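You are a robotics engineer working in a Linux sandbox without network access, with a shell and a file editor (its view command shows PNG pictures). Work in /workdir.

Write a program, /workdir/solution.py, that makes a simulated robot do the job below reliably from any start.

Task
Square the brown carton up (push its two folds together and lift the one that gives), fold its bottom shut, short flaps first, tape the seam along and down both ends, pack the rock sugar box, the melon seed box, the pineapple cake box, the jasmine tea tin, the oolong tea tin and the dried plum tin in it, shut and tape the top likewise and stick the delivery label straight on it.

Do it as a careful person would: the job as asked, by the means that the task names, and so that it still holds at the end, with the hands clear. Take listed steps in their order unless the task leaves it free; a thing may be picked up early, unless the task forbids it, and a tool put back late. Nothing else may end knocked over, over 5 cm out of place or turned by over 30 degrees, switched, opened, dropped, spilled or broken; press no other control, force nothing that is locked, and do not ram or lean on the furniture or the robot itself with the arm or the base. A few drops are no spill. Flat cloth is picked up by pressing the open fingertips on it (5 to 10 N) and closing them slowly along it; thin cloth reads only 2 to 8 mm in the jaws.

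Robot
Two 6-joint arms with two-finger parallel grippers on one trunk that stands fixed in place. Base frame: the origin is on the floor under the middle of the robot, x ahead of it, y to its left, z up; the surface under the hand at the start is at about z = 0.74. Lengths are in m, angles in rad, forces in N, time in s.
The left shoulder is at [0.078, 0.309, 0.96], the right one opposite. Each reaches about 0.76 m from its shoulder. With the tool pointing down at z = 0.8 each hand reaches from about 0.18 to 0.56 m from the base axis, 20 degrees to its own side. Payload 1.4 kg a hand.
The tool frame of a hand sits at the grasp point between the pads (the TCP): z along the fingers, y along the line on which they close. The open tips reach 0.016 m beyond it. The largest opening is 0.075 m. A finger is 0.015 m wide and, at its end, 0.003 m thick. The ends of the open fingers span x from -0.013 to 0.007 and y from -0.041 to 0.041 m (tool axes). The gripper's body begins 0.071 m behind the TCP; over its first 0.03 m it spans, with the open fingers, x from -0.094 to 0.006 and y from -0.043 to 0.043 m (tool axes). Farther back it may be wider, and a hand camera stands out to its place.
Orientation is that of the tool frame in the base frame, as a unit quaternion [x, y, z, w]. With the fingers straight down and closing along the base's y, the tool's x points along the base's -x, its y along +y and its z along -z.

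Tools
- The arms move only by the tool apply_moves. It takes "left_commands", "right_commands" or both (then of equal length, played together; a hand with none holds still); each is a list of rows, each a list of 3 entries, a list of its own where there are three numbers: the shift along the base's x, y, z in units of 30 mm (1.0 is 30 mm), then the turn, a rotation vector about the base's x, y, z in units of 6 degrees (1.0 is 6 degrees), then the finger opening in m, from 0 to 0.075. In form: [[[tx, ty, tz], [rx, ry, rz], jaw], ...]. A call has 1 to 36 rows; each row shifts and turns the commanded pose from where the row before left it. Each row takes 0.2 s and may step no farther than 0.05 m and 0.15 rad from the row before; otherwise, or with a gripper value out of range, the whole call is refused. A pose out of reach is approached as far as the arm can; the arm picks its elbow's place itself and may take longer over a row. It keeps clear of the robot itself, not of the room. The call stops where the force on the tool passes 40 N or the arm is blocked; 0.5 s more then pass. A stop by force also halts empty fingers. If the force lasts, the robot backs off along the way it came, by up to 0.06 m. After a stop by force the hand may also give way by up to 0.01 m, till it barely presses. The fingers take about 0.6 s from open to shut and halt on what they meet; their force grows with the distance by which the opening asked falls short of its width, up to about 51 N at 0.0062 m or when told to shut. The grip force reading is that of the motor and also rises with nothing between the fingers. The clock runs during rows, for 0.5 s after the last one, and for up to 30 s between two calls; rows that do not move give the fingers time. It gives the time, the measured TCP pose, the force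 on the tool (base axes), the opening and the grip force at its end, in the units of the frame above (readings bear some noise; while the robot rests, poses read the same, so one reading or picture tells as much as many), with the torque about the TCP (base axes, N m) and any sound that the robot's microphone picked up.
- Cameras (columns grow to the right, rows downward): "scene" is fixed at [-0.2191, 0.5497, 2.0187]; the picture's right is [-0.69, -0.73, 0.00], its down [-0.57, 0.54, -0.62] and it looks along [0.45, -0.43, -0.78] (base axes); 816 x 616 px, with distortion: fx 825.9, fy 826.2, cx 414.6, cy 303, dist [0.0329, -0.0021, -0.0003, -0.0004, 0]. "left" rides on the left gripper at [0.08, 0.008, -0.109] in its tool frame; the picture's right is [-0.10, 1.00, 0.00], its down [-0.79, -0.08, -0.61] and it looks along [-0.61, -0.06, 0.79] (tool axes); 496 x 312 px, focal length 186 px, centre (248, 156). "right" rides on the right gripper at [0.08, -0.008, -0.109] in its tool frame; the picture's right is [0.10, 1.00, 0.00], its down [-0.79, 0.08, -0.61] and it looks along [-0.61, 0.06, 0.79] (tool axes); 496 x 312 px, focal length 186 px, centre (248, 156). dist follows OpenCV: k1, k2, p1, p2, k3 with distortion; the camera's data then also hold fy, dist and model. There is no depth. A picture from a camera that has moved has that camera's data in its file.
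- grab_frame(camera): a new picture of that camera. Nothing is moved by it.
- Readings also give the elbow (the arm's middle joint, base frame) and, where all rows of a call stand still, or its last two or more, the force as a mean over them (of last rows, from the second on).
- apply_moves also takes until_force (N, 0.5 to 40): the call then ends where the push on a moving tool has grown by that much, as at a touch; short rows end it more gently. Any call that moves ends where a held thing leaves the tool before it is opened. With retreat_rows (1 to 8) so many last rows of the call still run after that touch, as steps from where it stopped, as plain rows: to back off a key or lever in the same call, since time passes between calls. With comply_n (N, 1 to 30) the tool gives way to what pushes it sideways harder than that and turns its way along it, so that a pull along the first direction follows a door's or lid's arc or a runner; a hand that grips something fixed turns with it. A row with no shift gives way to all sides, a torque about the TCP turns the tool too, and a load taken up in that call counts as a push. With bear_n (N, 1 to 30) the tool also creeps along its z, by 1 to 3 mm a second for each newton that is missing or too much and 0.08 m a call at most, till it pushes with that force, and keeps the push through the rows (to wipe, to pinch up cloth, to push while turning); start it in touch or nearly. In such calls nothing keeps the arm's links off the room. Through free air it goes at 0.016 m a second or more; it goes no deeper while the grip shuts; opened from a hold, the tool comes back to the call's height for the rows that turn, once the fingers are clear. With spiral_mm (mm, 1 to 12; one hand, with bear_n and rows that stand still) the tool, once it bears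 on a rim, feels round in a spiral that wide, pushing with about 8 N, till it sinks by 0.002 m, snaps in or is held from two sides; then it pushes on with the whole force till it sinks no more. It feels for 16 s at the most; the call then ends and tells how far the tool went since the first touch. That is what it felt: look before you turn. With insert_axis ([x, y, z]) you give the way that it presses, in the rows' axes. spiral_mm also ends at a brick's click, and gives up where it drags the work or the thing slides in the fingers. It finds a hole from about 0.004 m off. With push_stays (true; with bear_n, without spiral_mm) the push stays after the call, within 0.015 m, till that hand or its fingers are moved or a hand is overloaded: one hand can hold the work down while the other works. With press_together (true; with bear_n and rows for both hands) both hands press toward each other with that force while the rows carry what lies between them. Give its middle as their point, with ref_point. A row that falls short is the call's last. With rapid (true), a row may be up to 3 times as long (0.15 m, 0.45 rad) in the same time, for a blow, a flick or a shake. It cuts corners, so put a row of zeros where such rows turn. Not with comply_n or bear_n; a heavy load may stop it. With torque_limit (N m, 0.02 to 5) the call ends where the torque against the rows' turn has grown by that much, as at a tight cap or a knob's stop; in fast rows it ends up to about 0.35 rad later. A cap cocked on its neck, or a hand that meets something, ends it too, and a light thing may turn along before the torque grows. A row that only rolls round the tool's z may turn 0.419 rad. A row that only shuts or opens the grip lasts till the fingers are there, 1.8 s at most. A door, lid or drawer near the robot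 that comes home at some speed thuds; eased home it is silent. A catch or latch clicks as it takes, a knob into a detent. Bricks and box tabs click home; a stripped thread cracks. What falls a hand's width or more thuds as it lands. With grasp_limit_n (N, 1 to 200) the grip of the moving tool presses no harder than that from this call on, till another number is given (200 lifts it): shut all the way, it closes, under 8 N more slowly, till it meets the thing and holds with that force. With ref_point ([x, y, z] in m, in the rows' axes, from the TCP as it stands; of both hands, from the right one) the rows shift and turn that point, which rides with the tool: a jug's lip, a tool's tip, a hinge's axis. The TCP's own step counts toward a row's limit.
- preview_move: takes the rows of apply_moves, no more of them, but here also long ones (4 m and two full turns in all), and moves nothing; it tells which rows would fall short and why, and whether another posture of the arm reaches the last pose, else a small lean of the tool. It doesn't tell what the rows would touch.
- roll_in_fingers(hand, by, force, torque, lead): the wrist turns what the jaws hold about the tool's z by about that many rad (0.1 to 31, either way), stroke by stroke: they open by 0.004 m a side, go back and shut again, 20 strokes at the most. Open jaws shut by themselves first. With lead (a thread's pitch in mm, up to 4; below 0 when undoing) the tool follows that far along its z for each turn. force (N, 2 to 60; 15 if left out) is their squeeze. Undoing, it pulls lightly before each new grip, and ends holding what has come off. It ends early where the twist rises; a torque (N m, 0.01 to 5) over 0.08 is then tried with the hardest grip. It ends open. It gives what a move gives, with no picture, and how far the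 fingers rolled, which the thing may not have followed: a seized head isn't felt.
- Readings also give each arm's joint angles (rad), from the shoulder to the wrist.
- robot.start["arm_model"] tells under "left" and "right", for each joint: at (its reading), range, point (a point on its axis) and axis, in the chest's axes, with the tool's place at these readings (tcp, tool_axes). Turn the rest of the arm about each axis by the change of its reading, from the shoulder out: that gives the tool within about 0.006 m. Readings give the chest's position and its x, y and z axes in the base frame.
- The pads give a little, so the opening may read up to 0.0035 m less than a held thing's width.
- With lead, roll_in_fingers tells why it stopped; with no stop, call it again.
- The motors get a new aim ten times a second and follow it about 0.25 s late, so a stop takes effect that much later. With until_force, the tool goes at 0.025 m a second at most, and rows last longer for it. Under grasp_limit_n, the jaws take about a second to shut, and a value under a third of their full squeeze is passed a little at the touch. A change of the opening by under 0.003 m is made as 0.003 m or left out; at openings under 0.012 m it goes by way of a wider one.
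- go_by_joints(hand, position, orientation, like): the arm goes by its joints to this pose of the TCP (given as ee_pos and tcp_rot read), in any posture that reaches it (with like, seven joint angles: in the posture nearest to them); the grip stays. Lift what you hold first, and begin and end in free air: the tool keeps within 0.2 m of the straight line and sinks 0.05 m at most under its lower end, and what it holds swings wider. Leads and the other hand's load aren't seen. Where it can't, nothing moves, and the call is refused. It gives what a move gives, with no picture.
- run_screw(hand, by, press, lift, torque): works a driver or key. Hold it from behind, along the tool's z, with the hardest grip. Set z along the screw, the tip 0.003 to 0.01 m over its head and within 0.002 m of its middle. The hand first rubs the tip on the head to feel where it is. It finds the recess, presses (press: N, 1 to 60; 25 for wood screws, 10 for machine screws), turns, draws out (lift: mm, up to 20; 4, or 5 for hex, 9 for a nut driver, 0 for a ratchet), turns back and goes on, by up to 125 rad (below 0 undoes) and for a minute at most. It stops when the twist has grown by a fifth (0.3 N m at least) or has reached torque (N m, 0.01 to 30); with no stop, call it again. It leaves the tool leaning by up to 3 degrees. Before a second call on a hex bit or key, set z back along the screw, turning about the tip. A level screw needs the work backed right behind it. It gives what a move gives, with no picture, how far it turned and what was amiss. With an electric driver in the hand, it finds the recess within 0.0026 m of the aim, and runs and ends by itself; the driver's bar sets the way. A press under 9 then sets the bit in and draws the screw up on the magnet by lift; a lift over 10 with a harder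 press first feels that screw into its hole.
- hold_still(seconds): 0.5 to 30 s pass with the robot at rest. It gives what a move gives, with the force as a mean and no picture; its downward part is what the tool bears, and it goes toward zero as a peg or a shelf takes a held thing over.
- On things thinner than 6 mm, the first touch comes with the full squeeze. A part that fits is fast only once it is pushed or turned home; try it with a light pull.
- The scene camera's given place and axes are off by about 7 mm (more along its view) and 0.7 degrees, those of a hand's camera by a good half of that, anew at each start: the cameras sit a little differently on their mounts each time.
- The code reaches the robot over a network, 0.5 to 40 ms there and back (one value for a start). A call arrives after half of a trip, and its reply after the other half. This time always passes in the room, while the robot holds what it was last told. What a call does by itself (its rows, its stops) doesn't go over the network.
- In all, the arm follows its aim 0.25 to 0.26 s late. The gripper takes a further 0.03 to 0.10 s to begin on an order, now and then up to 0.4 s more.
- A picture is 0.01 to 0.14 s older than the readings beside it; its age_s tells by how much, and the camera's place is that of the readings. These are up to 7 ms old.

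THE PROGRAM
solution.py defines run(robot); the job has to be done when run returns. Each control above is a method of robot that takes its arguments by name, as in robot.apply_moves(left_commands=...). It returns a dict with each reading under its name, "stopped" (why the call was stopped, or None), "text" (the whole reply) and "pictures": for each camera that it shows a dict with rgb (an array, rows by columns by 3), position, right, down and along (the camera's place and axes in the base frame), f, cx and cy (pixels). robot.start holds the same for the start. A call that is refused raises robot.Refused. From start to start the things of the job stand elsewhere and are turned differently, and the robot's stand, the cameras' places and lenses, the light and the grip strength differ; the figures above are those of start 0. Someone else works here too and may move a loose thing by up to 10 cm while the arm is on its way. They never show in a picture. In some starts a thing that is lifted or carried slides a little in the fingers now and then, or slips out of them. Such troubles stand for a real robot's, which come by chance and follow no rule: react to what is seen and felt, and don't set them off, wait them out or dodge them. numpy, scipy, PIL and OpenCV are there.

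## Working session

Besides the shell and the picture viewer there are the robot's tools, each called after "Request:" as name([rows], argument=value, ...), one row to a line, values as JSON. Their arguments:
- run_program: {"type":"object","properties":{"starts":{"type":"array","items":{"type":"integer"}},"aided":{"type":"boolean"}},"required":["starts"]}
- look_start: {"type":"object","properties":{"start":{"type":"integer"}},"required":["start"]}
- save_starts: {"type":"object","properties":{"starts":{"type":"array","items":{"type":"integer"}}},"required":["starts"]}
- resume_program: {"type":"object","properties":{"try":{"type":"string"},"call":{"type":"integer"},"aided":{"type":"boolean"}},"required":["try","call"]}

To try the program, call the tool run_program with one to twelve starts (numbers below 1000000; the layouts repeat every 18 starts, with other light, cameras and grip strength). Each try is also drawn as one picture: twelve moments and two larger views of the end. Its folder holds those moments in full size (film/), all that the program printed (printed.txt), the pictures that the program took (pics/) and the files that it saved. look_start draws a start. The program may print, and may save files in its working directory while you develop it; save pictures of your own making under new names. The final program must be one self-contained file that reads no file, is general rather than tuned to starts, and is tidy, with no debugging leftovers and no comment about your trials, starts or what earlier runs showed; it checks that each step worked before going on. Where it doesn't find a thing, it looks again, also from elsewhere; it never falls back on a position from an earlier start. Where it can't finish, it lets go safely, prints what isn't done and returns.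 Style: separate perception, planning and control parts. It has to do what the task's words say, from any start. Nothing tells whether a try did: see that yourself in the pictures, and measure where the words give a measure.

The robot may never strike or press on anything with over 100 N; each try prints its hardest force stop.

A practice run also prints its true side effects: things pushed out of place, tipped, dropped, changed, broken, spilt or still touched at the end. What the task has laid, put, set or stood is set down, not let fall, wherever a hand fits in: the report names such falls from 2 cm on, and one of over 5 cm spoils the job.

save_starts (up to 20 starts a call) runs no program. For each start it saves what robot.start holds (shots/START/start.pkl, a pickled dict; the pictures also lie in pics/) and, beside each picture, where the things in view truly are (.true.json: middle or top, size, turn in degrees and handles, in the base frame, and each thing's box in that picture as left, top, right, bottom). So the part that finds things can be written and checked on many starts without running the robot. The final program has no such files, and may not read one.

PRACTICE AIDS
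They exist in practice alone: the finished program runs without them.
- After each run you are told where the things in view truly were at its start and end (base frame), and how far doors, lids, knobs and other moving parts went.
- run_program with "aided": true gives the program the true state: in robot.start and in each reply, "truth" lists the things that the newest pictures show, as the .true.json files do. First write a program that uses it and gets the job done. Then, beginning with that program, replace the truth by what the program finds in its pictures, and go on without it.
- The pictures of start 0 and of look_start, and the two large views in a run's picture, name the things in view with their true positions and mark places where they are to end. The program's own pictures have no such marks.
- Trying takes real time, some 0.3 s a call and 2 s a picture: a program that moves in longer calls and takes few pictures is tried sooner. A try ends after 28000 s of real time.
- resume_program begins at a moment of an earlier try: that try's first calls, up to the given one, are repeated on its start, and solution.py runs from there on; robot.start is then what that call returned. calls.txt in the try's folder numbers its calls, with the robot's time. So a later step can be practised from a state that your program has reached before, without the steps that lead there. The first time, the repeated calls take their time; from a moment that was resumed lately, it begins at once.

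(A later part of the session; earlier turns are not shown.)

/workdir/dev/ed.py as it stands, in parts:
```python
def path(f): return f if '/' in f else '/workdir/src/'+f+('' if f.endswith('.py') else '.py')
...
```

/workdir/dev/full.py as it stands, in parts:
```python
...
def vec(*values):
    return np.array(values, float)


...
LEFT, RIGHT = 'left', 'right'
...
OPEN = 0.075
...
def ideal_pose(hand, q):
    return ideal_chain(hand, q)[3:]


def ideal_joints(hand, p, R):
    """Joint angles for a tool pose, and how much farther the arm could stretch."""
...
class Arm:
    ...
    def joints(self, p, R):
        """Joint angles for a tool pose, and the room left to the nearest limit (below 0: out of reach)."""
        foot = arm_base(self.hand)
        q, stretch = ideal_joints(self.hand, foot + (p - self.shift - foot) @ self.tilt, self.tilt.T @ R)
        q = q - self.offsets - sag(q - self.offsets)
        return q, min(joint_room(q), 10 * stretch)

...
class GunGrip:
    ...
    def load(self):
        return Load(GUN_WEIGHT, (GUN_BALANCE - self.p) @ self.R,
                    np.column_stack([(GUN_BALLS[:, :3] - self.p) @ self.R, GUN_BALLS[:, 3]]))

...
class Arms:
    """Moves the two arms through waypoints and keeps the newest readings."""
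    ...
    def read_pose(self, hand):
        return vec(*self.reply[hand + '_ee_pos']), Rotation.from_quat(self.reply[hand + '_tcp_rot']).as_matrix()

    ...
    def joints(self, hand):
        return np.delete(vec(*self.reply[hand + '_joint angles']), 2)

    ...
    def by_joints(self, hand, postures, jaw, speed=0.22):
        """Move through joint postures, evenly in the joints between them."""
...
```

```bash
cd /workdir; cat src/d_wfind.py
```

```text
# ======================================================================================
# Perception: finding things
# ======================================================================================

SCENE = 'scene'
SURE = 0.45         # share of an outline that has to lie on edges of the pictures


def placed(thing, values):
    return replace(thing, place=vec(values[0], values[1], thing.place[2]), yaw=values[2])


def hiding(things):
    return [replace(solid, colour=None) for solid in solids_of(things)]


def fit_thing(make, guess, spread, views, others):
    """The thing, made from values that begin with its place, whose outline fits best; and the fit.

    Each view is allowed a small error of its own, in height and in its line of sight.
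    """
    cover, thing, size = hiding(others), make(guess), len(guess)

    def scene(values):
        solids = make(values).solids() + cover
        return [(replace(view, position=view.position + error[0] * Z, centre=view.centre + error[1:]), solids)
                for view, error in zip(views, values[size:].reshape(-1, 3))]

    views = [view for view in views if any(view.shows(solid.block().corners()).any() for solid in thing.solids())]
    reach = max([view.focal[0] * 2 * spread[0] / norm(thing.place - view.position) for view in views] + [7])
    fit = fit_outlines(scene, [*guess] + [0, 0, 0] * len(views), [*spread] + [0.0025, 0.6, 0.6] * len(views),
                       (int(min(reach, 24)), 5, 3) if views else ())
    return make(fit.values), fit


def refine(thing, views, others=(), shift=0.012, spin=8.0):
    """The thing in the place nearby where its outline fits best, and the fit."""
    return fit_thing(functools.partial(placed, thing), [*thing.place[:2], thing.yaw], [shift, shift, spin], views, others)


def colour_spots(thing):
    """By colour: points spread over the solids of a thing and points on the table around it, about its place."""
    solids, spots = [s for s in placed(thing, NONE).solids() if s.colour and s.block().half[0] > 0.02], {}
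    for solid in solids:
        half = solid.shape.corners.max(axis=0) * (0.75 if solid.block().is_round else 0.92)
        steps = [np.linspace(-h, h, min(6, max(2, round(h / 0.012)))) if h > 0.006 else [h] for h in half]
        steps[2] = steps[2][-1:] if solid.axes[2, 2] > 0.9 else steps[2]
        spots.setdefault(solid.colour, []).extend(solid.middle + solid.axes @ p for p in itertools.product(*steps))
    corners = np.vstack([solid.block().corners() for solid in solids])
    around = [at_height(corners[(corners @ heading(a)).argmax()] + 0.025 * heading(a), TABLE) for a in range(15, 360, 30)]
    return {colour: (np.array(points[::1 + len(points) // 40]), np.array(around)) for colour, points in spots.items()}


def likely_places(thing, views, low, high, yaws, step):
    """The places (x, y, yaw) where the pictures show all the colours of a thing and not around it, best first."""
    grid = np.array(list(itertools.product(np.arange(low[0], high[0], step), np.arange(low[1], high[1], step), [0])))

    def mean_at(view, shown, spots):
        points = (grid[:, None] + spots).reshape(-1, 3)
        column, row = np.clip(view.project(points) + 1.5, 0, vec(*shown.shape[::-1]) - 1).astype(int).T
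        return shown[row, column].reshape(len(grid), -1).mean(axis=1)

    by_colour = []
    for colour, (spots, around) in colour_spots(thing).items():
        by_colour.append(np.zeros((len(yaws), len(grid))))
        for view in views:
            own = likeness(view.rgb, colour)
            inside, outside = np.pad((own - 0.3) * (view.hidden == 0), 1), np.pad(own * (view.hidden == 0), 1)
            for i, R in enumerate(turn(Z, yaw) for yaw in yaws):
                by_colour[-1][i] += mean_at(view, inside, spots @ R.T) - 0.7 * mean_at(view, outside, around @ R.T)
    scores = np.mean(by_colour, axis=0) + np.min(by_colour, axis=0)
    while scores.max() > 0.05:
        i, k = np.unravel_index(scores.argmax(), scores.shape)
        yield vec(grid[k, 0], grid[k, 1], yaws[i])
        scores[:, np.linalg.norm(grid - grid[k], axis=1) < 0.045] = 0


def search(thing, views, low, high, yaws, others=(), step=0.012):
    """Look for a thing anywhere between two corners; None if it isn't seen."""
    thing = replace(thing, place=TABLE * Z)
    spins = (-45, 0, 45, 90) if isinstance(thing, Good) and not thing.is_round else (0,)
    found = []
    for values in itertools.islice(likely_places(thing, views, low, high, yaws, step), 3):
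        found += [refine(placed(thing, values + spin * Z), views, others, 0.012, 12) for spin in spins]
    found = [(candidate, fit) for candidate, fit in found if fit.share > SURE and not any(
        block.distance(candidate.place + 0.015 * Z) < 0.005 for block in blocks_of(others))]
    return max(found, key=lambda pair: pair[1].found * pair[1].share)[0] if found else None


def find_again(thing, views, others, shift=0.01, spin=5.0):
    """The thing near its last place or, if it has been moved, a little way off; None if it isn't seen well."""
    found, fit = refine(thing, views, others, shift, spin)
    if fit.share < 0.65:
        yaws = thing.yaw + (np.zeros(1) if isinstance(thing, Good) else np.arange(-48, 49, 8))
        moved = search(thing, views, thing.place - 0.15, thing.place + 0.15, yaws, others)
        if moved is not None:
            found, fit = max((found, fit), refine(moved, views, others, 0.01, 5), key=lambda pair: pair[1].share)
    return found if fit.share > SURE and fit.found > 14 and fit.spread[:2].max() < 0.002 else None


def refine_carton(carton, views, others):
    """Like refine, but the carton's shear and the angles of its folded flaps are fitted as well."""
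    if isinstance(carton, FlatCarton):
        return refine(carton, views, others)

    def make(values):
        return replace(placed(carton, values), shear=values[3], flaps=dict(zip(carton.flaps, np.minimum(values[4:8], 96))))

    rigid = carton.taped or max(carton.flaps.values()) > 30
    return fit_thing(make, [*carton.place[:2], carton.yaw, carton.shear, *carton.flaps.values()],
                     [0.012, 0.012, 5, 1 if rigid else 7] + [
                         0.1 if carton.is_shut() else 8 if 5 < angle < 88 else 2 for angle in carton.flaps.values()],
                     views, others)


def find_carton(guesses, views, others):
    """The carton in the likeliest of several shapes, near their places or a little way off; None if it isn't seen."""
    def worth(pair):
        """In doubt, a flap counts as less folded."""
        return pair[1].found * pair[1].share * (1 - 0.0006 * sum(getattr(pair[0], 'flaps', UNFOLDED).values()))

    found, fit = max((refine_carton(guess, views, others) for guess in guesses), key=worth)
    if fit.share < SURE + 0.05:
        moved = [refine_carton(placed(guess, values), views, others) for guess in guesses
                 for values in itertools.islice(likely_places(guess, views, guess.place - 0.16, guess.place + 0.16,
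                                                              guess.yaw + np.arange(-48, 49, 8), 0.016), 1)]
        found, fit = max([(found, fit)] + moved, key=worth)
    found, fit = refine_carton(found, views, others)
    return found if fit.share > SURE and fit.spread[:2].max() < 0.002 else None


def find_label(carton, views):
    """The label on the carton's top; None if it isn't seen there."""
    label, fit = max((refine(label_on(carton, half), views, [carton], 0.015, 6) for half in (-1, 1)),
                     key=lambda pair: pair[1].found * pair[1].share)
    return label if fit.share > SURE and fit.found > 14 else None


def in_sight(eye, spots, facing, things):
    """Which of the spots, on a face that looks one way, can be seen from a point."""
    distance = np.linalg.norm(spots - eye, axis=1)
    rays = (spots - eye) / distance[:, None]
    return np.all([rays @ facing < -0.25] + [s.reach_of_rays(eye, rays) > distance - 0.012 for s in solids_of(things)], axis=0)


def colours_at(view, spots):
    return view.sample(view.project(spots)[None])[0]


def colour_share(view, spots, colour, things):
    """How many of the spots that a view shows from above have a colour; None if it shows too few."""
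    shown = view.shows(spots) & in_sight(view.position, spots, Z, things)
    return likeness(colours_at(view, spots[shown]), colour).mean() if shown.mean() > 0.3 else None


def tape_shown(view, carton, spots, facing):
    """Which of the spots on the carton a view shows with tape on them, which is deeper in colour than the board."""
    lanes = [spots + off * carton.across for off in (-0.05, -0.008, 0.008, 0.05)]
    depth = [chroma(colours_at(view, lane)).sum(axis=1) for lane in lanes]
    shown = np.all([view.shows(lane) for lane in lanes], axis=0) & in_sight(view.position, spots, facing, [carton])
    return shown & (np.minimum(depth[1], depth[2]) - (depth[0] + depth[3]) / 2 > 0.22)


def confirmed(things, views):
    """Those of the named things whose outlines the views bear out."""
    def is_seen(name):
        solids = things[name].solids() + hiding(thing for other, thing in things.items() if other != name)
        outlines = [Outline(view, solids, 3) for view in views]
        return sum(o.share() * len(o.pixels) for o in outlines) > SURE * sum(len(o.pixels) for o in outlines)

    return {name: thing for name, thing in things.items() if is_seen(name)}


def find_on_table(views, known):
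    """Add to the known things, by name, those that the views show."""
    wanted = [('carton', FlatCarton(NONE, 0), (0.2, -0.55), (0.7, 0.15), np.arange(-150, -29, 6), 0.02),
              ('gun', Gun(NONE, 0), (0.25, -0.85), (0.75, -0.25), np.arange(-180, 180, 12), 0.016),
              ('feeder', Feeder(NONE, 0), (0.4, -0.45), (0.9, 0.3), np.arange(-60, 61, 12), 0.014)]
    wanted += [(good.name, good, (0.15, -0.3), (0.9, 0.55), [0], 0.01) for good in GOODS]
    known = dict(known)
    for name, thing, low, high, yaws, step in wanted:
        thing = known.get(name) or search(thing, views, low, high, yaws, list(known.values()), step)
        if thing is not None:
            known[name] = thing
    return known


class TableMap:
    """Where the table is, and what stands on it apart from the known things."""
    LOW, CELL, SHAPE = vec(0.1, -0.95), 0.01, (85, 155)

    def __init__(self, views, things):
        cells = np.indices(self.SHAPE).reshape(2, -1).T
        spots = np.column_stack([self.LOW + self.CELL * cells, np.full(len(cells), TABLE)])
        solids = solids_of(things)
        votes, seen = np.zeros(len(spots)), np.zeros(len(spots))
        for view in views:
            rays = spots - view.position
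            clear = view.shows(spots) & (rays[:, 2] < -0.3 * np.linalg.norm(rays, axis=1))
            for solid in solids:
                clear[clear] = solid.reach_of_rays(view.position, rays[clear]) > 1
            rgb = view.sample(view.project(spots).reshape(*self.SHAPE, 2)).reshape(-1, 3)
            votes += clear * likeness(rgb, 'table') * (rgb.max(axis=1) < 0.68)
            seen += clear
        under = np.min([block.distance(spots) for block in blocks_of(things)], axis=0) < 0.025
        bare = ((votes > 0.45 * seen) | under).reshape(self.SHAPE).astype(np.uint8)
        bare = cv2.morphologyEx(bare, cv2.MORPH_OPEN, np.ones((4, 4), np.uint8))
        parts = cv2.connectedComponents(bare, connectivity=4)[1]
        top = parts == np.bincount(parts[under.reshape(self.SHAPE) & (parts > 0)]).argmax()
        self.top = cv2.fillConvexPoly(np.zeros_like(bare), cv2.convexHull(cv2.findNonZero(top.astype(np.uint8))), 1)
        taken = (seen.reshape(self.SHAPE) > 0) & (bare == 0) & (np.maximum.accumulate(
            cv2.erode(self.top, np.ones((7, 7), np.uint8)), axis=0) > 0)
        self.taken = cv2.morphologyEx(taken.astype(np.uint8), cv2.MORPH_OPEN, np.ones((4, 4), np.uint8))
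        self.room = cv2.distanceTransform(self.top, cv2.DIST_L2, 3) * self.CELL

    def room_at(self, points):
        """How far points are from the table's edge."""
        cells = np.rint((np.atleast_2d(points)[:, :2] - self.LOW) / self.CELL).astype(int)
        return self.room[tuple(np.clip(cells, 0, np.array(self.SHAPE) - 1).T)]

    def blocks(self, strip=6):
        """The unknown things, each reaching from its front to the far side: tools beside the work, boards behind it."""
        blocks = []
        for first in range(0, self.SHAPE[1] - strip, strip):
            rows = np.flatnonzero(self.taken[:, first:first + strip].sum(axis=1) >= strip / 2)
            if len(rows):
                front = self.LOW + self.CELL * vec(rows[0], first + strip / 2 - 0.5)
                is_beside = self.top[:rows[0]].any(axis=1).sum() * self.CELL < 0.38
                blocks.append(standing_block(front + vec(0.3, 0), (0.6, strip * self.CELL, 0.15 if is_beside else 0.3)))
        return blocks


# ======================================================================================
# Perception: calibration
# ======================================================================================

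TOUCH_GIVE = 0.0022     # how far arm and fingertips give, unread, when they bear on the table


@dataclass
class Shot:
    """A picture with its camera as given, and the joint readings of the arm that carries it."""
    camera: str
    view: View
    joints: np.ndarray = None


class Calibration:
    """How the arms and the cameras truly stand: eleven errors for each arm, then six for each camera."""
    SPREAD = np.concatenate([[0.015, 0.015, 0.015, 0.05, 0.04, 0.04, 0.004, 0.004, 0.004, 0.012, 0.012]] * 2
                            + [[0.0006, 0.0006, 0.001] + [0.004] * 3] * 2 + [[0.007, 0.007, 0.012] + [0.012] * 3])

    def __init__(self, values=np.zeros(len(SPREAD))):
        self.values = values
        self.arm = {LEFT: Arm(LEFT, values[:11]), RIGHT: Arm(RIGHT, values[11:22])}
        self.mount = dict(zip((LEFT, RIGHT, SCENE), values[22:].reshape(3, 6)))

    def view(self, shot):
        view, error = shot.view, self.mount[shot.camera]
        position, axes = view.position + view.axes @ error[:3], view.axes @ from_rotvec(error[3:])
        if shot.camera != SCENE:
            (p0, R0), (p, R) = ideal_pose(shot.camera, shot.joints), self.arm[shot.camera].pose(shot.joints)
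            position, axes = p + R @ R0.T @ (position - p0), R @ R0.T @ axes
        return replace(view, position=position, axes=axes)


def mount_shift(shots):
    """How far a hand's camera sits from its given place, by the outline of the open fingers in all its pictures."""
    view, s = shots[0].view, SIDE[shots[0].camera]
    light = np.mean([shot.view.rgb.mean(axis=2) for shot in shots], axis=0)
    edges = np.linspace(GRIPPER_EDGES[:, 0], GRIPPER_EDGES[:, 1], 9).reshape(-1, 3) * vec(1, s, 1)
    poses = [(*ideal_pose(shot.camera, shot.joints), shot.view) for shot in shots]
    local = np.mean([(p + edges @ R.T - seen.position) @ seen.axes for p, R, seen in poses], axis=0)
    pixels = (local[:, :2] / local[:, 2:]).reshape(9, -1, 2)
    along = np.tile(pixels[-1] - pixels[0], (9, 1))
    outward = s * along[:, ::-1] * vec(1, -1) / np.linalg.norm(along, axis=1, keepdims=True)
    shift, grid = NONE, np.array(list(itertools.product(range(-7, 8), range(-7, 8), range(-11, 12))))
    for step, blur in ((0.0015, 2.5), (0.0003, 1.0)):
        moved = local - (shift + step * grid)[:, None]
        pixels = moved[..., :2] / moved[..., 2:] * view.focal + view.centre
        blurred = replace(view, rgb=cv2.GaussianBlur(light, (0, 0), blur))
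        contrast = blurred.sample(pixels + blur * outward) - blurred.sample(pixels - blur * outward)
        shift = shift + step * grid[np.sqrt(np.maximum(contrast, 0)).sum(axis=1).argmax()]
    return shift


def match_freely(view, solids, pivot):
    """The outline of solids, matched to a picture whose camera may be well off; None if there is no match."""
    def scene(values):
        E = from_rotvec(values[3:])
        return [(replace(view, position=pivot + values[:3] + E @ (view.position - pivot), axes=E @ view.axes), solids)]

    fit = fit_outlines(scene, np.zeros(6), [0.018] * 3 + [0.05] * 3, (32, 10, 4), 1500)
    return Outline(*scene(fit.values)[0], 3) if fit.share > 0.5 and fit.found > 25 else None


def calibrate(shots, things, touches=()):
    """Fit the errors of the arms and cameras, and the places of the things, to all the pictures at once.

    Touches are hands with their joint readings while their shut fingers bore on the table.
    Returns the calibration, the things and how many pictures of each camera agreed.
    """
    given, size = Calibration(np.zeros_like(Calibration.SPREAD)), len(Calibration.SPREAD)
    for hand in SIDE:
        given.mount[hand][:3] = mount_shift([shot for shot in shots if shot.camera == hand])
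    solids = solids_of(things.values())
    matches = [(shot, Outline(shot.view, solids, 3) if shot.camera == SCENE else
                match_freely(given.view(shot), solids, ideal_pose(shot.camera, shot.joints)[0])) for shot in shots]
    matches = [(shot, outline) for shot, outline in matches if outline is not None]

    def unpack(values):
        return Calibration(values[:size]), {name: placed(thing, pose) for (name, thing), pose
                                            in zip(things.items(), values[size:].reshape(-1, 3))}

    def scene_of(chosen):
        def scene(values):
            calibration, moved = unpack(values)
            solids = solids_of(moved.values())
            return [(calibration.view(shot), solids) for shot in chosen]
        return scene

    def misses(values):
        arm = Calibration(values[:size]).arm
        return [(lowest_of_tips(*arm[hand].pose(q)) - TABLE + TOUCH_GIVE) / 0.0008 for hand, q in touches]

    guess = np.concatenate([given.values] + [[*thing.place[:2], thing.yaw] for thing in things.values()])
    spread = np.concatenate([Calibration.SPREAD] + [[0.03, 0.03, 10]] * len(things))
    used, outlines = zip(*matches)
    fit = fit_outlines(scene_of(used), guess, spread, (40, 6, 3, 3), 0, outlines, misses)
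    agreed = dict.fromkeys((LEFT, RIGHT, SCENE), 0)
    for shot, (view, solids) in zip(shots, scene_of(shots)(fit.values)):
        agreed[shot.camera] += int(Outline(view, solids, 3).share() > SURE)
    return *unpack(fit.values), agreed
```

```bash
cd /workdir; cat src/c_things.py; cat dev/dryall.py
```

```text
# ======================================================================================
# Models: the things
# ======================================================================================

class Prism:
    """A convex prism about the origin, from its outline (anticlockwise) and its height along z."""

    def __init__(self, outline, height):
        n = len(outline)
        self.corners = np.array([[*p, z] for z in (-height / 2, height / 2) for p in outline])
        along = np.roll(outline, -1, axis=0) - np.asarray(outline)
        self.normals = np.array([unit(vec(d[1], -d[0], 0)) for d in along] + [-Z, Z])
        self.offsets = (self.corners @ self.normals.T).max(axis=0)
        # each edge: its two corners and its two faces
        self.edges = np.array([edge for i in range(n) for edge in (
            (i, (i + 1) % n, i, n), (n + i, n + (i + 1) % n, i, n + 1), (i, n + i, i, (i - 1) % n))])


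@functools.cache
def cuboid(x, y, z):
    return Prism([(-x / 2, -y / 2), (x / 2, -y / 2), (x / 2, y / 2), (-x / 2, y / 2)], z)


@functools.cache
def cylinder(diameter, height):
    return Prism([0.503 * diameter * heading(a)[:2] for a in range(0, 360, 15)], height)


@dataclass
class Solid:
    """A prism in its place. One without a colour is not looked for, it only hides others."""
    shape: Prism
    middle: np.ndarray
    axes: np.ndarray
    colour: str = None

    def block(self):
        return Block(self.middle, self.shape.corners.max(axis=0), self.axes, len(self.shape.corners) > 8)

    def moved(self, R, p):
        return replace(self, middle=p + R @ self.middle, axes=R @ self.axes)

    def reach_of_rays(self, origin, directions):
        """How far each ray goes before it enters; infinite where it misses."""
        normals = self.shape.normals @ self.axes.T
        rate = directions @ normals.T
        crossing = (self.shape.offsets - normals @ (origin - self.middle)) / np.where(rate == 0, 1e-12, rate)
        enter = np.where(rate < 0, crossing, -np.inf).max(axis=1)
        leave = np.where(rate >= 0, crossing, np.inf).min(axis=1)
        return np.where((enter < leave) & (enter > 0), enter, np.inf)


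def solids_of(things):
    return [solid for thing in things for solid in thing.solids()]


def blocks_of(things):
    return [solid.block() for solid in solids_of(things)]


@dataclass
class Good:
    """One of the goods: place is under its middle, and its first size lies along yaw."""
    name: str
    colour: str
    size: tuple
    is_round: bool
    place: np.ndarray = None
    yaw: float = 0.0

    def middle(self):
        return self.place + self.size[2] / 2 * Z

    def top_spots(self, share=0.7):
        """Points spread over the middle of its top."""
        spots = np.array(list(itertools.product(*[np.linspace(-share / 2, share / 2, 5)] * 2, [1]))) * self.size
        return self.place + spots @ turn(Z, self.yaw).T

    def solids(self):
        shape = cylinder(*self.size[1:]) if self.is_round else cuboid(*self.size)
        return [Solid(shape, self.middle(), turn(Z, self.yaw), self.colour)]


GOODS = [Good('rock sugar box', 'blue', (0.048, 0.066, 0.036), False),
         Good('melon seed box', 'yellow', (0.05, 0.068, 0.038), False),
         Good('pineapple cake box', 'orange', (0.05, 0.062, 0.03), False),
         Good('jasmine tea tin', 'green', (0.052, 0.052, 0.04), True),
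         Good('oolong tea tin', 'red', (0.052, 0.052, 0.04), True),
         Good('dried plum tin', 'purple', (0.05, 0.05, 0.034), True)]

HALF_LENGTH, HALF_WIDTH = 0.1115, 0.0763    # from the middle of the carton to the middles of its walls
BOARD, FLAP = 0.0035, 0.075
LONG_HINGE, SHORT_HINGE = 0.051, 0.047      # from the middle of the walls' height
NEAR, FAR = 'near', 'far'
SHORT_FLAPS, LONG_FLAPS = (LEFT, RIGHT), (NEAR, FAR)
UNFOLDED, SHUT = (dict.fromkeys(SHORT_FLAPS + LONG_FLAPS, angle) for angle in (0.0, 90.0))


@dataclass
class Carton:
    """The carton, with its length along yaw (to the robot's right) and place under its middle.

    The flaps are those of the end that is worked on: it is up, or toward the robot where the carton
    lies. The other end is taped shut or has its flaps straight. Shear is 90 where it is square.
    """
    place: np.ndarray
    yaw: float
    lying: bool = False
    taped: bool = False
    shear: float = 90.0
    flaps: dict = field(default_factory=UNFOLDED.copy)

    @property
    def along(self):
        return heading(self.yaw)

    @property
    def across(self):
        return heading(self.yaw + 90)

    def point(self, along=0.0, across=0.0, up=0.0):
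        return self.place + along * self.along + across * self.across + up * Z

    def axes(self):
        """Its length, its width and the way to the end that is worked on."""
        return np.column_stack([self.along, Z, -self.across] if self.lying else [self.along, self.across, Z])

    def middle(self):
        if self.lying:
            return self.point(up=HALF_WIDTH * sin(self.shear) + BOARD / 2)
        return self.point(up=LONG_HINGE + (BOARD / 2 if self.taped else FLAP))

    def is_shut(self):
        return bool(min(self.flaps.values()) > 72)

    def balance(self):
        """The centre of mass of the empty carton."""
        return self.middle() + 0.014 * (self.taped - self.is_shut()) * self.axes()[:, 2]

    def top(self):
        """The middle of the seam once the upper flaps are shut."""
        return self.middle() + (LONG_HINGE + BOARD / 2) * Z

    def tape_spots(self):
        """For the top and for each end: points that the tape has to cover, and the way that they face."""
        parts = [(self.top() + np.linspace(-0.1, 0.1, 9)[:, None] * self.along, Z)]
        for out in (self.along, -self.along):
            parts.append((self.top() + (HALF_LENGTH + BOARD / 2) * out - np.linspace(0.012, 0.04, 5)[:, None] * Z, out))
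        return parts

    def wall(self, side):
        """The middle of a wall, the way along it and the way inward."""
        length, width, end = self.axes().T
        slant = cos(self.shear) * length + sin(self.shear) * width
        offset, way = {NEAR: (-HALF_WIDTH * slant, length), FAR: (HALF_WIDTH * slant, -length),
                       LEFT: (-HALF_LENGTH * length, -slant), RIGHT: (HALF_LENGTH * length, slant)}[side]
        return self.middle() + offset, way, np.cross(end, way)

    def hinge(self, side):
        """The middle of a flap's crease, the way along it and the way inward."""
        middle, way, inward = self.wall(side)
        return middle + (LONG_HINGE if side in LONG_FLAPS else SHORT_HINGE) * self.axes()[:, 2], way, inward

    def hull(self):
        upper = FLAP * cos(min(90, *self.flaps.values()))
        lower = 0 if self.taped else FLAP
        half = vec(HALF_LENGTH + HALF_WIDTH * abs(cos(self.shear)), HALF_WIDTH, LONG_HINGE + (upper + lower) / 2)
        return Block(self.middle() + (upper - lower) / 2 * self.axes()[:, 2], half + BOARD / 2, self.axes())

    def flattened(self):
        """The lying carton pressed flat about its left fold."""
        return FlatCarton(self.point(FlatCarton.size[0] / 2 - HALF_LENGTH - HALF_WIDTH * cos(self.shear)), self.yaw)

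    def with_flaps(self, **angles):
        return replace(self, flaps={**self.flaps, **angles})

    def solids(self):
        end, solids = self.axes()[:, 2], []
        for side, angle in self.flaps.items():
            middle, way, inward = self.wall(side)
            half, hinge = (HALF_LENGTH, LONG_HINGE) if side in LONG_FLAPS else (HALF_WIDTH, SHORT_HINGE)
            solids.append(Solid(cuboid(2 * half + BOARD, 2 * hinge, BOARD), middle,
                                np.column_stack([way, end, -inward]), 'brown'))
            for sign, fold in ((1, angle), (-1, 90 * self.taped)):
                out = sign * cos(fold) * end + sin(fold) * inward
                solids.append(Solid(cuboid(2 * half - BOARD, FLAP, BOARD), middle + sign * hinge * end + FLAP / 2 * out,
                                    np.column_stack([way, out, np.cross(way, out)]), 'brown'))
        return solids


@dataclass
class FlatCarton:
    """The carton as it comes, with its two outer folds along yaw from its middle."""
    place: np.ndarray
    yaw: float
    size = (0.37, 2 * (LONG_HINGE + FLAP), 0.01)
    lying, shear = True, 0.0

    def flattened(self):
        return self

    def fold(self, side):
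        return self.place - SIDE[side] * self.size[0] / 2 * heading(self.yaw)

    def hull(self):
        return standing_block(self.place, self.size, self.yaw)

    def opened(self, shear):
        """The carton opened up about its left fold."""
        place = self.fold(LEFT) + (HALF_LENGTH + HALF_WIDTH * cos(shear)) * heading(self.yaw)
        return Carton(place, self.yaw, lying=True, shear=shear)

    def solids(self):
        return [Solid(cuboid(*self.size), self.place + self.size[2] / 2 * Z, turn(Z, self.yaw), 'brown')]


LABEL_SIZE = (0.114, 0.076, 0.0004)
LABEL_LEVEL = TABLE + 0.075


def label_on(carton, half):
    """The label as it is to lie on one half of the shut carton."""
    return Good('label', 'white', LABEL_SIZE, False, carton.top() + half * 0.031 * carton.across, carton.yaw)


@dataclass
class Feeder:
    """The label feeder; place is under the label's middle, and yaw points away from its free end."""
    place: np.ndarray
    yaw: float
    loaded: bool = True

    def label(self):
        return Good('label', 'white', LABEL_SIZE, False, at_height(self.place, LABEL_LEVEL), self.yaw)

    def free_end(self):
        return at_height(self.place, LABEL_LEVEL) - LABEL_SIZE[0] / 2 * heading(self.yaw)

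    def solids(self):
        R = turn(Z, self.yaw)
        body = Solid(cuboid(0.108, 0.119, 0.074), self.place + R @ vec(0.03, 0, 0.037), R, 'dark')
        return [body] + self.label().solids() * self.loaded


GUN_LEVEL = 0.029                           # half its thickness
GUN_ROLL, GUN_ROLLER = vec(0.0375, 0.0085, 0), vec(0.1425, -0.0515, 0)
GUN_HANDLE = vec(-0.087, -0.0185, 0)


@dataclass
class Gun:
    """The tape gun, lying on its side, with its head toward yaw."""
    place: np.ndarray
    yaw: float

    def pose(self):
        return self.place + GUN_LEVEL * Z, turn(Z, self.yaw)

    def solids(self):
        p, R = self.pose()
        parts = [(cylinder(0.108, 0.05), GUN_ROLL, 'brown'), (cylinder(0.076, 0.002), GUN_ROLL + 0.025 * Z, 'red'),
                 (cuboid(0.128, 0.022, 0.031), GUN_HANDLE, 'red'), (cylinder(0.022, 0.052), GUN_ROLLER, 'dark'),
                 (cuboid(0.06, 0.04, 0.058), vec(0.11, -0.03, 0), None)]
        return [Solid(shape, p + R @ middle, R, colour) for shape, middle, colour in parts]


"""dry runs of real surveys: dryall.py [-v] starts"""
from dry import *
import glob
def ck(s): return sorted(glob.glob(f'/workdir/runs/*_start{s}/0.pkl'))[-1][14:-4]
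def go(s):
    try: play(ck(s),[],'-v' not in sys.argv)
    except Exception: print(s,traceback.format_exc()[-500:])
if __name__=='__main__':
    import multiprocessing; multiprocessing.Pool(2).map(go,[int(x) for x in sys.argv[1:] if x!='-v'] or [s for s in range(19,37) if glob.glob(f'/workdir/runs/*_start{s}/0.pkl')],1)

def stuck(s):
    w=oload(ck(s)); w.things,w.packed,w.arms.load=pickle.load(open(f'/tmp/dry_{s}.pkl','rb')); return w
```

```bash
cd /workdir; grep -l -i "left the tool" runs/*/log.txt runs/*/printed.txt runs/*/calls.txt 2>/dev/null | head -30
```

```text
runs/080_start27/log.txt
runs/087_start29/log.txt
runs/087_start30/log.txt
runs/087_start36/log.txt
runs/096_start38/log.txt
runs/096_start42/log.txt
runs/110_start53/log.txt
runs/114_start61/log.txt
runs/021_start0/printed.txt
runs/032_start0/printed.txt
runs/052_start10/printed.txt
runs/061_start0/printed.txt
runs/075_start0/printed.txt
runs/095_start29/printed.txt
runs/096_start42/printed.txt
runs/102_start42/printed.txt
13-- Tape gun 4.3 N, lies on side. Frame u (handle->head), v left, origin truth centre: roll (0.038,0.0085) r .054; handle u -0.152..-0.022, v -0.017, 0.022 wide;
14:  roller (0.1425,-0.0515) r .011; blade ~(0.127,-0.031); w +-0.029. Grip at u=-0.04 holds with no slip. Needs REVERSED grip (tool x=+u) for kinematics while taping.
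15-  phi = handle elevation above travel direction. Tape does NOT lay on the flat carton (any angle/force).
16-- Fingertips have high friction on the table: a forward-leaning tip pushed along the table JAMS (40 N stop). "arm blocked" stop at ~150 mm command offset. After any stop cmd = measured.
17-- Squaring gives at ~25 N (run 012): left tip planted outside A (lean 25), right tip vertical (taper overhangs fold C) 4 mm above table.
--
20-- Tube hinge limit is 135 deg; pressed to the limit and let go slowly it rests at 92 (spring-back ~43). Keep carton off the label (overhangs feeder).
21:- Tube friction band ~[65..92] after over-bend; two-hand press on short walls of untaped tube shears it & slips (run 018).
22-- Standing up works one-handed (run 020): left pinches back bottom flap (g=45 from f, pitched 22), turns 90 about e. Level tool near robot is out (J4). ckpt 020_start0/b call 88: bottom up, shear 72.
23-- Flap creases are STIFF at first (8 deg at 0.13 Nm); pushing both short flaps level with two hands just shears/turns the tube (run 021). Need down force.
24-- Likely rest = 0.575*max angle (tube max rest 77). Flap crease ~0.75 Nm/rad short, 1.2 long, >0.25 Nm. Table-carton mu ~0.4. Single sloped finger just slides carton (022).
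--
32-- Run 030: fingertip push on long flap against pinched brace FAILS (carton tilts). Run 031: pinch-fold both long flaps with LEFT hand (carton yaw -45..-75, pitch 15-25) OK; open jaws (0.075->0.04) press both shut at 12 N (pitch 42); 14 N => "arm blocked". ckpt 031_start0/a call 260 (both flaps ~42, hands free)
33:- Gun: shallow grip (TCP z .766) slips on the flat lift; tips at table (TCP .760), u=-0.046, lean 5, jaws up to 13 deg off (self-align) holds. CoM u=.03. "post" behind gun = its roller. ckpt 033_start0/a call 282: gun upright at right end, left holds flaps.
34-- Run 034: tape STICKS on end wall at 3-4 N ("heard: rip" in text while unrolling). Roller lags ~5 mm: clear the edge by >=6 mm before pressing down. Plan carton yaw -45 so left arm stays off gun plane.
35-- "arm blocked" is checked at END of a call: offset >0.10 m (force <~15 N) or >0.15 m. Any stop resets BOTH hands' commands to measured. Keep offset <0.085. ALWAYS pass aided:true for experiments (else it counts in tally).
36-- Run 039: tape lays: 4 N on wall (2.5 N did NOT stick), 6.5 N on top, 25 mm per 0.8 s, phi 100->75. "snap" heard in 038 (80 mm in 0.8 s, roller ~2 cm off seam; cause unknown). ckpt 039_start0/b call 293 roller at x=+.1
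--
41-- New harness dev/h.py (Rec, save/load, travel, park, grab, state). Run 043/044: two-hand fingertip squeeze on short walls moves/turns taped box at 4 N; LIFTING needs ~9 N (box ~1.5 N, outer finger mu ~0.3). ckpt 043_start0/a call 337.
42:- Run 045: squeeze near front edge + lift => box swings through freely (little torsional friction) and slips off. Use rolling over table edge with grip at CoM instead.
43-- Run 046: rolling over edge with only -1 N feed-forward fails (edge slides; spin friction ~0.035 Nm, joint friction eats 1 N).
44-- Run 047 TURN-OVER WORKS: squeeze at CoM 9 N (lean 42, closing dir toward wall), tools turn fwd 65->5 in air, then arc over table edge with -2 N each; twice. ckpt 047_start0/a call 355 (upright, centre (0.419,-0.143), yaw -81, hands beside it)
45-- Run 049/050: finger root is 0.024 thick (z -0.05..-0.07, x -0.095..0.007); camera box x .06-.10, z -.095..-.135. In upright carton, pitch 70: TCP lateral +-0.02 (jaw .06), lengthwise only +0.024..+0.040 (hand 0.203 long).
--
55-- Joint-5 motor sticks out 0.10 from wrist and hits flaps unless carton is within ~30 deg of the packing arm's radial direction -> pack at yaw ~-12, turn to -45 afterwards. Pinch-drag of upright carton works (057; ckpt 057_start0/a call 376, use h.wload).
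56:- Runs 061/062: packing slots WORK (right hand, carton yaw -11, grip 12 N). Start 0 has troubles (good moved 7 cm; good slips out at lift). Replays (resume) do NOT repeat slips exactly.
57-## Context 7
58-- Manoeuvres are lists of Leg (src/e_travel.py), rated by Rater, played by Workplace.perform. dev/off.py = offline workplaces for the 18 layouts.
59-- dev/go.sh "ARGS" writes solution.py = drv.drive(robot,ARGS) (steps list, start='RUN/ckpt', verbose); dev/ed.py sub/cut for edits; h.diag(P,legs,carton); t1.chart maps; t3.D.
--
```

```bash
cd /workdir; for f in 080_start27 087_start29 087_start30 087_start36 096_start38 096_start42 110_start53 114_start61; do echo "== $f"; grep -B2 "left the tool" runs/$f/log.txt | cut -c1-200 | head -8; done; grep -h "left the tool" runs/*/printed.txt | cut -c1-300 | sort | uniq | head
```

```text
== 080_start27
Trying again: the left hand is not where it should be.
   recover at call 133 [ 393 -272  855] y-31 t73 sh87 B 47 92 -1 7 T -0 -0 -1 0
Trying again: stopped in row 3 (left hand): the held thing left the tool.
== 087_start29
Trying again: the left hand is not where it should be.
   recover at call 169 [ 349 -220  901] y-49 t106 sh89 B 94 88 55 62 T -0 -0 1 0
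Trying again: stopped in row 7 (left hand): the held thing left the tool.
== 087_start30
Trying again: stopped in row 33 (left hand): the arm was blocked.
   recover at call 179 [ 413 -262  868] y-42 t91 sh89 B 95 90 73 84 T 0 -0 0 0
Trying again: stopped in row 2 (left hand): the held thing left the tool.
== 087_start36
   saw [ 391 -271  793] y-13 sh91 -1 -1 1 -1 | true [ 426 -118  792] y-12 t90 sh89 B 90 90 90 90 T 0 -0 0 1
   at leg 0 of 3 [ 426 -118  792] y-12 t90 sh89 B 90 90 90 90 T -1 -0 0 1 [6. 8. 3.] 0.0291
Trying again: stopped in row 8 (left hand): the held thing left the tool.
== 096_start38
   3 [ 334 -212  866] y-50 t90 sh90 B 96 86 41 37 T -0 -0 -0 2 r e[0 1 0] F[-1  1 -1]
   at leg 0 of 15 [ 315 -191  866] y-52 t90 sh90 B 95 86 41 37 T -0 1 -0 2 [-0.  4. 24.] 0.0
Trying again: stopped in row 29 (right hand): the held thing left the tool.
== 096_start42
   3 [ 386 -205  866] y-42 t90 sh90 B 90 86 41 41 T 0 -0 1 1 r e[-1 -1  0] F[ 1 -1  1]
   at leg 0 of 15 [ 386 -205  866] y-42 t90 sh90 B 90 86 41 41 T 0 -0 1 1 [ -71. -292. -201.] 0.0
TROUBLE in 4 stopped in row 7 (right hand): the held thing left the tool | by_joints:2301 < travel_to:2403 < travel:2406 < perform:2431 < manoeuvre:2447 < tape:2699 call 319
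== 110_start53
   3 [ 394 -224  866] y-44 t90 sh90 B 96 90 90 90 T 0 -0 0 1 r e[ 0 -1  0] F[0 0 1]
   at leg 1 of 11 [ 339 -190  866] y-45 t90 sh90 B 96 90 90 90 T 0 0 0 1 [ 6. -0. 26.] 0.0
Trying again: stopped in row 6 (right hand): the held thing left the tool.
== 114_start61
   at leg 0 of 7 [534  83 792] y-41 t90 sh90 B 91 90 90 90 T 92 90 90 90 [ 46. -39.  43.] 0.0217
   at leg 0 of 3 [534  83 792] y-41 t90 sh90 B 91 90 90 90 T 92 90 90 90 [11.  2. 44.] 0.0
Trying again: stopped in row 4 (right hand): the held thing left the tool.
    raise (Slipped if 'left the tool' in why else Trouble)(why.split(';')[0])
   ! 126.6 stopped in row 2 (left hand): the held thing left the tool; the commanded pose is now the measured one []
   ! 433.7 stopped in row 7 (right hand): the held thing left the tool; the commanded pose is now the measured one []
0 F58 lifted 4 1 -2 t0 w21.7 | 4 0 -1 t-0 w21.7 | 3 0 0 t-1 w21.7 | stopped in row 9 (right hand): the held thing left the tool
TROUBLE in 4 stopped in row 7 (right hand): the held thing left the tool | by_joints:2301 < travel_to:2403 < travel:2406 < perform:2431 < manoeuvre:2447 < tape:2699 call 319 recovered at [230, 282]
TROUBLE in tape stopped in row 4 (right hand): the held thing left the tool | by_joints:2300 < travel_to:2402 < travel:2405 < perform:2430 < manoeuvre:2446 < tape:2694 call 205 recovered at []
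TROUBLE stopped in row 4 (right hand): the held thing left the tool | _play:1433 < follow:1461 < go:1464 < take:1656 < pack_next:1694 < body:7 call 464
Trying again: stopped in row 7 (right hand): the held thing left the tool.
```

```bash
cd /workdir; for s in 56 58 63; do echo "== $s"; grep -n -B1 -E "posture|at its end" runs/114_start$s/log.txt | cut -c1-330 | head -8; done; ls runs/114_start58 | head -30; sed -n 500,503p runs/114_start58/calls.txt | cut -c1-300
```

```text
== 56
119-   at leg 0 of 3 [526  52 792] y-45 t90 sh90 B 91 90 90 90 T 92 90 90 90 [131. 123. 231.] 0.0218
120:Trying again: right hand out of reach, approached as far as the arm can: row 31 (row 31: the arm can't take that pose from this posture.
121-   recover at call 883 [526  52 792] y-45 t90 sh90 B 91 90 90 90 T 92 90 90 90
122:Trying again: right hand out of reach, approached as far as the arm can: row 1 (row 1: joint 4 at its end (1 is at the shoulder).
== 58
69-   saw [ 390 -269  793] y-12 sh90 -2 -1 1 -0 | true [ 422 -119  792] y-12 t90 sh90 B 90 90 90 90 T 0 -0 -1 1
70:Trying again: right hand out of reach, approached as far as the arm can: row 1 (row 1: the arm can't take that pose from this posture.
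71-   recover at call 553 [ 422 -118  792] y-12 t90 sh90 B 90 90 90 90 T 0 -0 -1 1
72:Trying again: right hand out of reach, approached as far as the arm can: row 4 (row 4: the arm can't take that pose from this posture.
--
113-   at leg 0 of 4 [512 -56 792] y-49 t90 sh89 B 90 90 90 90 T 90 87 43 45 [-142.  -39.   93.] 0.0601
114:Trying again: right hand out of reach, approached as far as the arm can: row 1 (row 1: joint 4 at its end (1 is at the shoulder).
== 63
112-   recover at call 784 [525  53 792] y-44 t90 sh90 B 91 90 90 90 T 92 90 90 90
113:Trying again: right hand out of reach, approached as far as the arm can: row 5 (row 5: joint 4 at its end (1 is at the shoulder).
114-   recover at call 787 [525  53 792] y-44 t90 sh90 B 91 90 90 90 T 92 90 90 90
115:Trying again: right hand out of reach, approached as far as the arm can: row 1 (row 1: joint 4 at its end (1 is at the shoulder).
0.pkl
1.pkl
10.pkl
11.pkl
2.pkl
3.pkl
4.pkl
5.pkl
6.pkl
7.pkl
8.pkl
9.pkl
cal.pkl
calls.txt
film
film.png
log.txt
pics
printed.txt
solution.py
views.pkl
500 1100.9 s apply_moves
501 1101.6 s apply_moves
502 1102.5 s apply_moves
503 1103.5 s apply_moves
```

```bash
cd /workdir; sed -n 62,80p runs/114_start58/log.txt | cut -c1-220; sed -n 108,118p runs/114_start58/log.txt | cut -c1-220; sed -n 535,562p runs/114_start58/calls.txt | tr '\n' ';'; ls runs/114_start58/pics | tail -5; python3 - <<'E'
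import pickle,glob
d=pickle.load(open('/workdir/shots/1/start.pkl','rb')) if glob.glob('/workdir/shots/1/start.pkl') else pickle.load(open(glob.glob('/workdir/shots/*/start.pkl')[0],'rb'))
for j in d['arm_model']['right']['joints'] if 'joints' in d['arm_model']['right'] else d['arm_model']['right']: print(j)
E
```

```text
   saw [ 320 -139  866] y-89 sh89 90 90 90 90 | true [ 321 -140  866] y-88 t90 sh90 B 92 90 90 90 T 0 -0 0 2
   4 [ 395 -138  895] y-89 t180 sh90 B 91 90 90 90 T 0 -0 0 2 l e[-2 -4  6] F[ 2 -7 -1] r e[-4  7  5] F[ 1  6 -2]
   saw [ 394 -139  742] y-89 sh90 -0 0 -1 -1 | true [ 397 -138  895] y-89 t180 sh90 B 91 90 90 90 T 0 -0 0 1
   4 [ 445 -139  792] y-89 t90 sh90 B 90 90 90 90 T 0 -0 0 1 l e[ 0 -5  6] F[ 1 -8 -1] r e[-4  5  5] F[ 1  7 -2]
   saw [ 291 -141  793] y-90 sh91 1 -0 1 -1 | true [ 445 -139  792] y-89 t90 sh90 B 90 90 90 90 T 0 -0 0 1
5 turn_over call 456 cpu 3 [ 445 -139  792] y-89 t90 sh90 B 90 90 90 90 T 0 -0 0 1
   3 [ 422 -118  793] y-12 t90 sh90 B 90 90 90 90 T 0 -0 -1 1 l e[-1  2  5] F[ 0 -2  0]
   saw [ 390 -269  793] y-12 sh90 -2 -1 1 -0 | true [ 422 -119  792] y-12 t90 sh90 B 90 90 90 90 T 0 -0 -1 1
Trying again: right hand out of reach, approached as far as the arm can: row 1 (row 1: the arm can't take that pose from this posture.
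   recover at call 553 [ 422 -118  792] y-12 t90 sh90 B 90 90 90 90 T 0 -0 -1 1
Trying again: right hand out of reach, approached as far as the arm can: row 4 (row 4: the arm can't take that pose from this posture.
   recover at call 557 [ 422 -118  792] y-12 t90 sh90 B 90 90 90 90 T 0 -0 -1 1
   saw [ 391 -268  793] y-12 sh90 -2 -0 1 -1 | true [ 422 -118  792] y-12 t90 sh90 B 90 90 90 90 T 0 -0 -1 1
   saw [ 392 -271  793] y-11 sh90 -3 -2 1 -0 | true [ 422 -120  792] y-11 t90 sh90 B 90 90 90 90 T -1 -2 -1 1
6 pack call 660 cpu 29 [ 422 -120  792] y-11 t90 sh90 B 90 90 90 90 T -1 -2 -1 1
   3 [ 472 -103  792] y-88 t90 sh90 B 90 90 90 90 T -1 -2 2 1 l e[ 2 -2  8] F[-1  3 -2]
   saw [ 317 -111  793] y-88 sh91 -0 -3 1 -1 | true [ 472 -103  792] y-88 t90 sh90 B 90 90 90 90 T -1 -2 2 1
   6 [ 471 -103  792] y-87 t90 sh90 B 90 90 90 90 T -1 -2 2 -2 r e[-1  2 11] F[0 0 0]
   9 [ 471 -102  792] y-87 t90 sh90 B 90 90 90 90 T -1 46 1 -2 r e[-2  2  6] F[0 0 0]
   saw [ 416 -277  793] y-55 sh90 78 85 46 40 | true [ 543 -186  792] y-54 t90 sh89 B 90 90 90 90 T 90 87 43 45
   3 [498 -93 792] y-50 t90 sh89 B 90 90 90 90 T 90 87 43 45 l e[ 4 -6 16] F[ 4 -4 -2] r e[-2  3  8] F[-6  8 -2]
   saw [ 377 -192  793] y-51 sh90 83 75 44 44 | true [497 -93 792] y-51 t90 sh89 B 90 90 90 90 T 90 87 43 45
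   3 [512 -56 792] y-48 t90 sh89 B 90 90 90 90 T 90 87 43 45 l e[ 4 -4 12] F[ 4 -3 -2] r e[-2  3  8] F[-4  7 -2]
   saw [ 395 -159  793] y-49 sh91 87 74 45 44 | true [512 -56 792] y-49 t90 sh89 B 90 90 90 90 T 90 87 43 45
   at leg 0 of 4 [512 -56 792] y-49 t90 sh89 B 90 90 90 90 T 90 87 43 45 [-142.  -39.   93.] 0.0601
Trying again: right hand out of reach, approached as far as the arm can: row 1 (row 1: joint 4 at its end (1 is at the shoulder).
   recover at call 803 [512 -56 792] y-49 t90 sh89 B 90 90 90 90 T 90 87 43 45
   saw [ 395 -159  793] y-49 sh90 88 77 44 44 | true [512 -56 792] y-49 t90 sh89 B 90 90 90 90 T 90 87 43 45
   3 [512 -56 792] y-49 t90 sh89 B 90 90 90 90 T 90 87 43 45 r e[ 1  1 -1] F[-2  2 -2]
   4 [512 -55 792] y-49 t90 sh89 B 90 90 90 90 T 90 90 86 86 l e[-3  6 -2] F[ -1   1 -10]
535 1155.4 s apply_moves;536 1156.2 s apply_moves;537 1156.9 s apply_moves;538 1157.7 s apply_moves;539 1160.2 s apply_moves;540 1160.9 s apply_moves;541 1162.5 s apply_moves;542 1163.2 s apply_moves;543 1164.9 s apply_moves;544 1166.2 s apply_moves;545 1171.0 s apply_moves;546 1171.7 s apply_moves;547 1175.1 s apply_moves;548 1175.1 s grab_frame;549 1175.2 s grab_frame;550 1181.1 s apply_moves;551 1181.1 s grab_frame;552 1181.2 s grab_frame;553 1182.1 s apply_moves;554 1183.0 s apply_moves;555 1184.0 s apply_moves;556 1184.9 s apply_moves;557 1186.3 s apply_moves;558 1187.2 s apply_moves;559 1188.2 s apply_moves;560 1189.1 s apply_moves;561 1194.5 s apply_moves;562 1194.6 s grab_frame;989_right.png
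990_scene.json
990_scene.png
992_scene.json
992_scene.png
at
range
point
axis
slides
tcp
tool_axes
```

```bash
cd /workdir; python3 - <<'E'
import pickle,glob
d=pickle.load(open(glob.glob('/workdir/shots/*/start.pkl')[0],'rb'))
m=d['arm_model']['right']; print(m['range'],m['at'])
E
ls runs/114_start58/pics | grep -E "^(54[0-9]|55[0-9]|56[0-3])" | tr '\n' ' '; cat runs/114_start58/pics/551_*.json | cut -c1-900
```

```text
[[-2.58309, 3.01942], [-1.53589, 2.05949], [0.0, 0.0], [0.03491, 3.05433], [-1.53589, 1.53589], [0.03491, 3.10669], [-2.05949, 2.05949]] [0.207, 0.13474, 0.0, 1.7832, 1.23761, 1.57254, 0.2063]
559_scene.json 559_scene.png 560_scene.json 560_scene.png 562_right.json 562_right.png 563_scene.json 563_scene.png cat: 'runs/114_start58/pics/551_*.json': No such file or directory
```

```bash
cd /workdir; grep -h "out of reach" runs/*/printed.txt | grep -v "^Trying\|^TROUBLE" | cut -c1-520 | sort | uniq | head -8
```

```text
   ! 11.6 None ['right hand out of reach, approached as far as the arm can: row 7 (row 7: joint 4 at its end (1 is at the shoulder); short by 0.007 m and 0.0 rad)']
   ! 13.7 None ['right hand out of reach, approached as far as the arm can: row 2 (row 2: joint 6 at its end (1 is at the shoulder); short by 0.007 m and 0.052 rad)', 'stops so far: 1, the hardest at 40 N']
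   ! 25.8 None ["left hand out of reach, approached as far as the arm can: row 4 (row 4: the arm would meet the robot's body; short by 0.017 m and 0.017 rad)"]
   ! 3.2 None ['right hand out of reach, approached as far as the arm can: row 13 (row 13: joint 6 at its end (1 is at the shoulder); short by 0.005 m and 0.017 rad)']
   ! 4.2 None ['right hand out of reach, approached as far as the arm can: row 7 (row 7: joint 4 at its end (1 is at the shoulder); short by 0.021 m and 0.105 rad)']
   ! 43.2 None ["left hand out of reach, approached as far as the arm can: row 2 (row 2: the arm would meet the robot's body; short by 0.005 m and 0.0 rad)"]
   ! 6.2 None ['right hand out of reach, approached as far as the arm can: row 17 (row 17: joint 6 at its end (1 is at the shoulder); short by 0.007 m and 0.087 rad)']
chest axes: [[1.0, 0.0, 0.0], [0.0, 1.0, 0.0], [0.0, 0.0, 1.0]] dict_keys(['stopped', 'text', 'clock', 'left_ee_pos', 'left_tcp_rot', 'left_ft_force', 'left_ft_torque', 'left_width', 'left_gripper_force', 'left_joint angles', 'left_elbow', 'right_ee_pos', 'right_tcp_rot', 'right_ft_force', 'right_ft_torque', 'right_width', 'right_gripper_force', 'right_joint angles', 'right_elbow', 'right hand out of reach, approached as far as the arm can', "right joints allow a turn about the tool's z of", 'chest position', 'ches
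```

```bash
cd /workdir; cat > solution.py <<'E'
import sys; sys.path.insert(0,'/workdir/dev')
from h import *
def run(robot):
    a=Arms(robot); h=RIGHT
    def show(t): print(t,(a.read_pose(h)[0]*1e3).round(),'cmd',(a.command[h][0]*1e3).round(),np.degrees(a.joints(h)).round(),[l[50:] for l in a.reply['text'].split('\n') if 'out of reach' in l])
    def raw(d,n=1):
        a.reply=robot.apply_moves(right_commands=[[list(np.array(d)/0.03),[0,0,0],0.075]]*n)
    raw([0.04,0,0],9); show('out')
    raw([0,0,0],2); show('zero')
    raw([-0.04,0,0],2); show('back 80')
    raw([0.04,0,0],9); show('out')
    t=a.reply['clock']
    a.reply=robot.go_by_joints(hand=h,position=a.reply[h+'_ee_pos'],orientation=a.reply[h+'_tcp_rot'],like=a.reply[h+'_joint angles']); show('sync'); print(a.reply['clock']-t)
    a.command[h]=(*a.read_pose(h),OPEN)
    raw([-0.04,0,0],2); show('back 80')
    a.command[h]=(a.command[h][0]-0.08*X,*a.command[h][1:])
    q=vec(0,0.5,1.2,0.2,1.57,0)
    a.by_joints(h,[a.joints(h),q],OPEN); show('q')
    for q3 in (0.8,0.6,0.5,0.42,0.36,0.3):
        q1=vec(0,1.3,q3,0.2,1.57,0)
        try: a.by_joints(h,[a.joints(h),q1],OPEN)
        except Trouble as e: pass
        show(f'{q3} {ideal_joints(h,*ideal_pose(h,q1))[1]:.4f}')
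E
```

```text
(no output)
```

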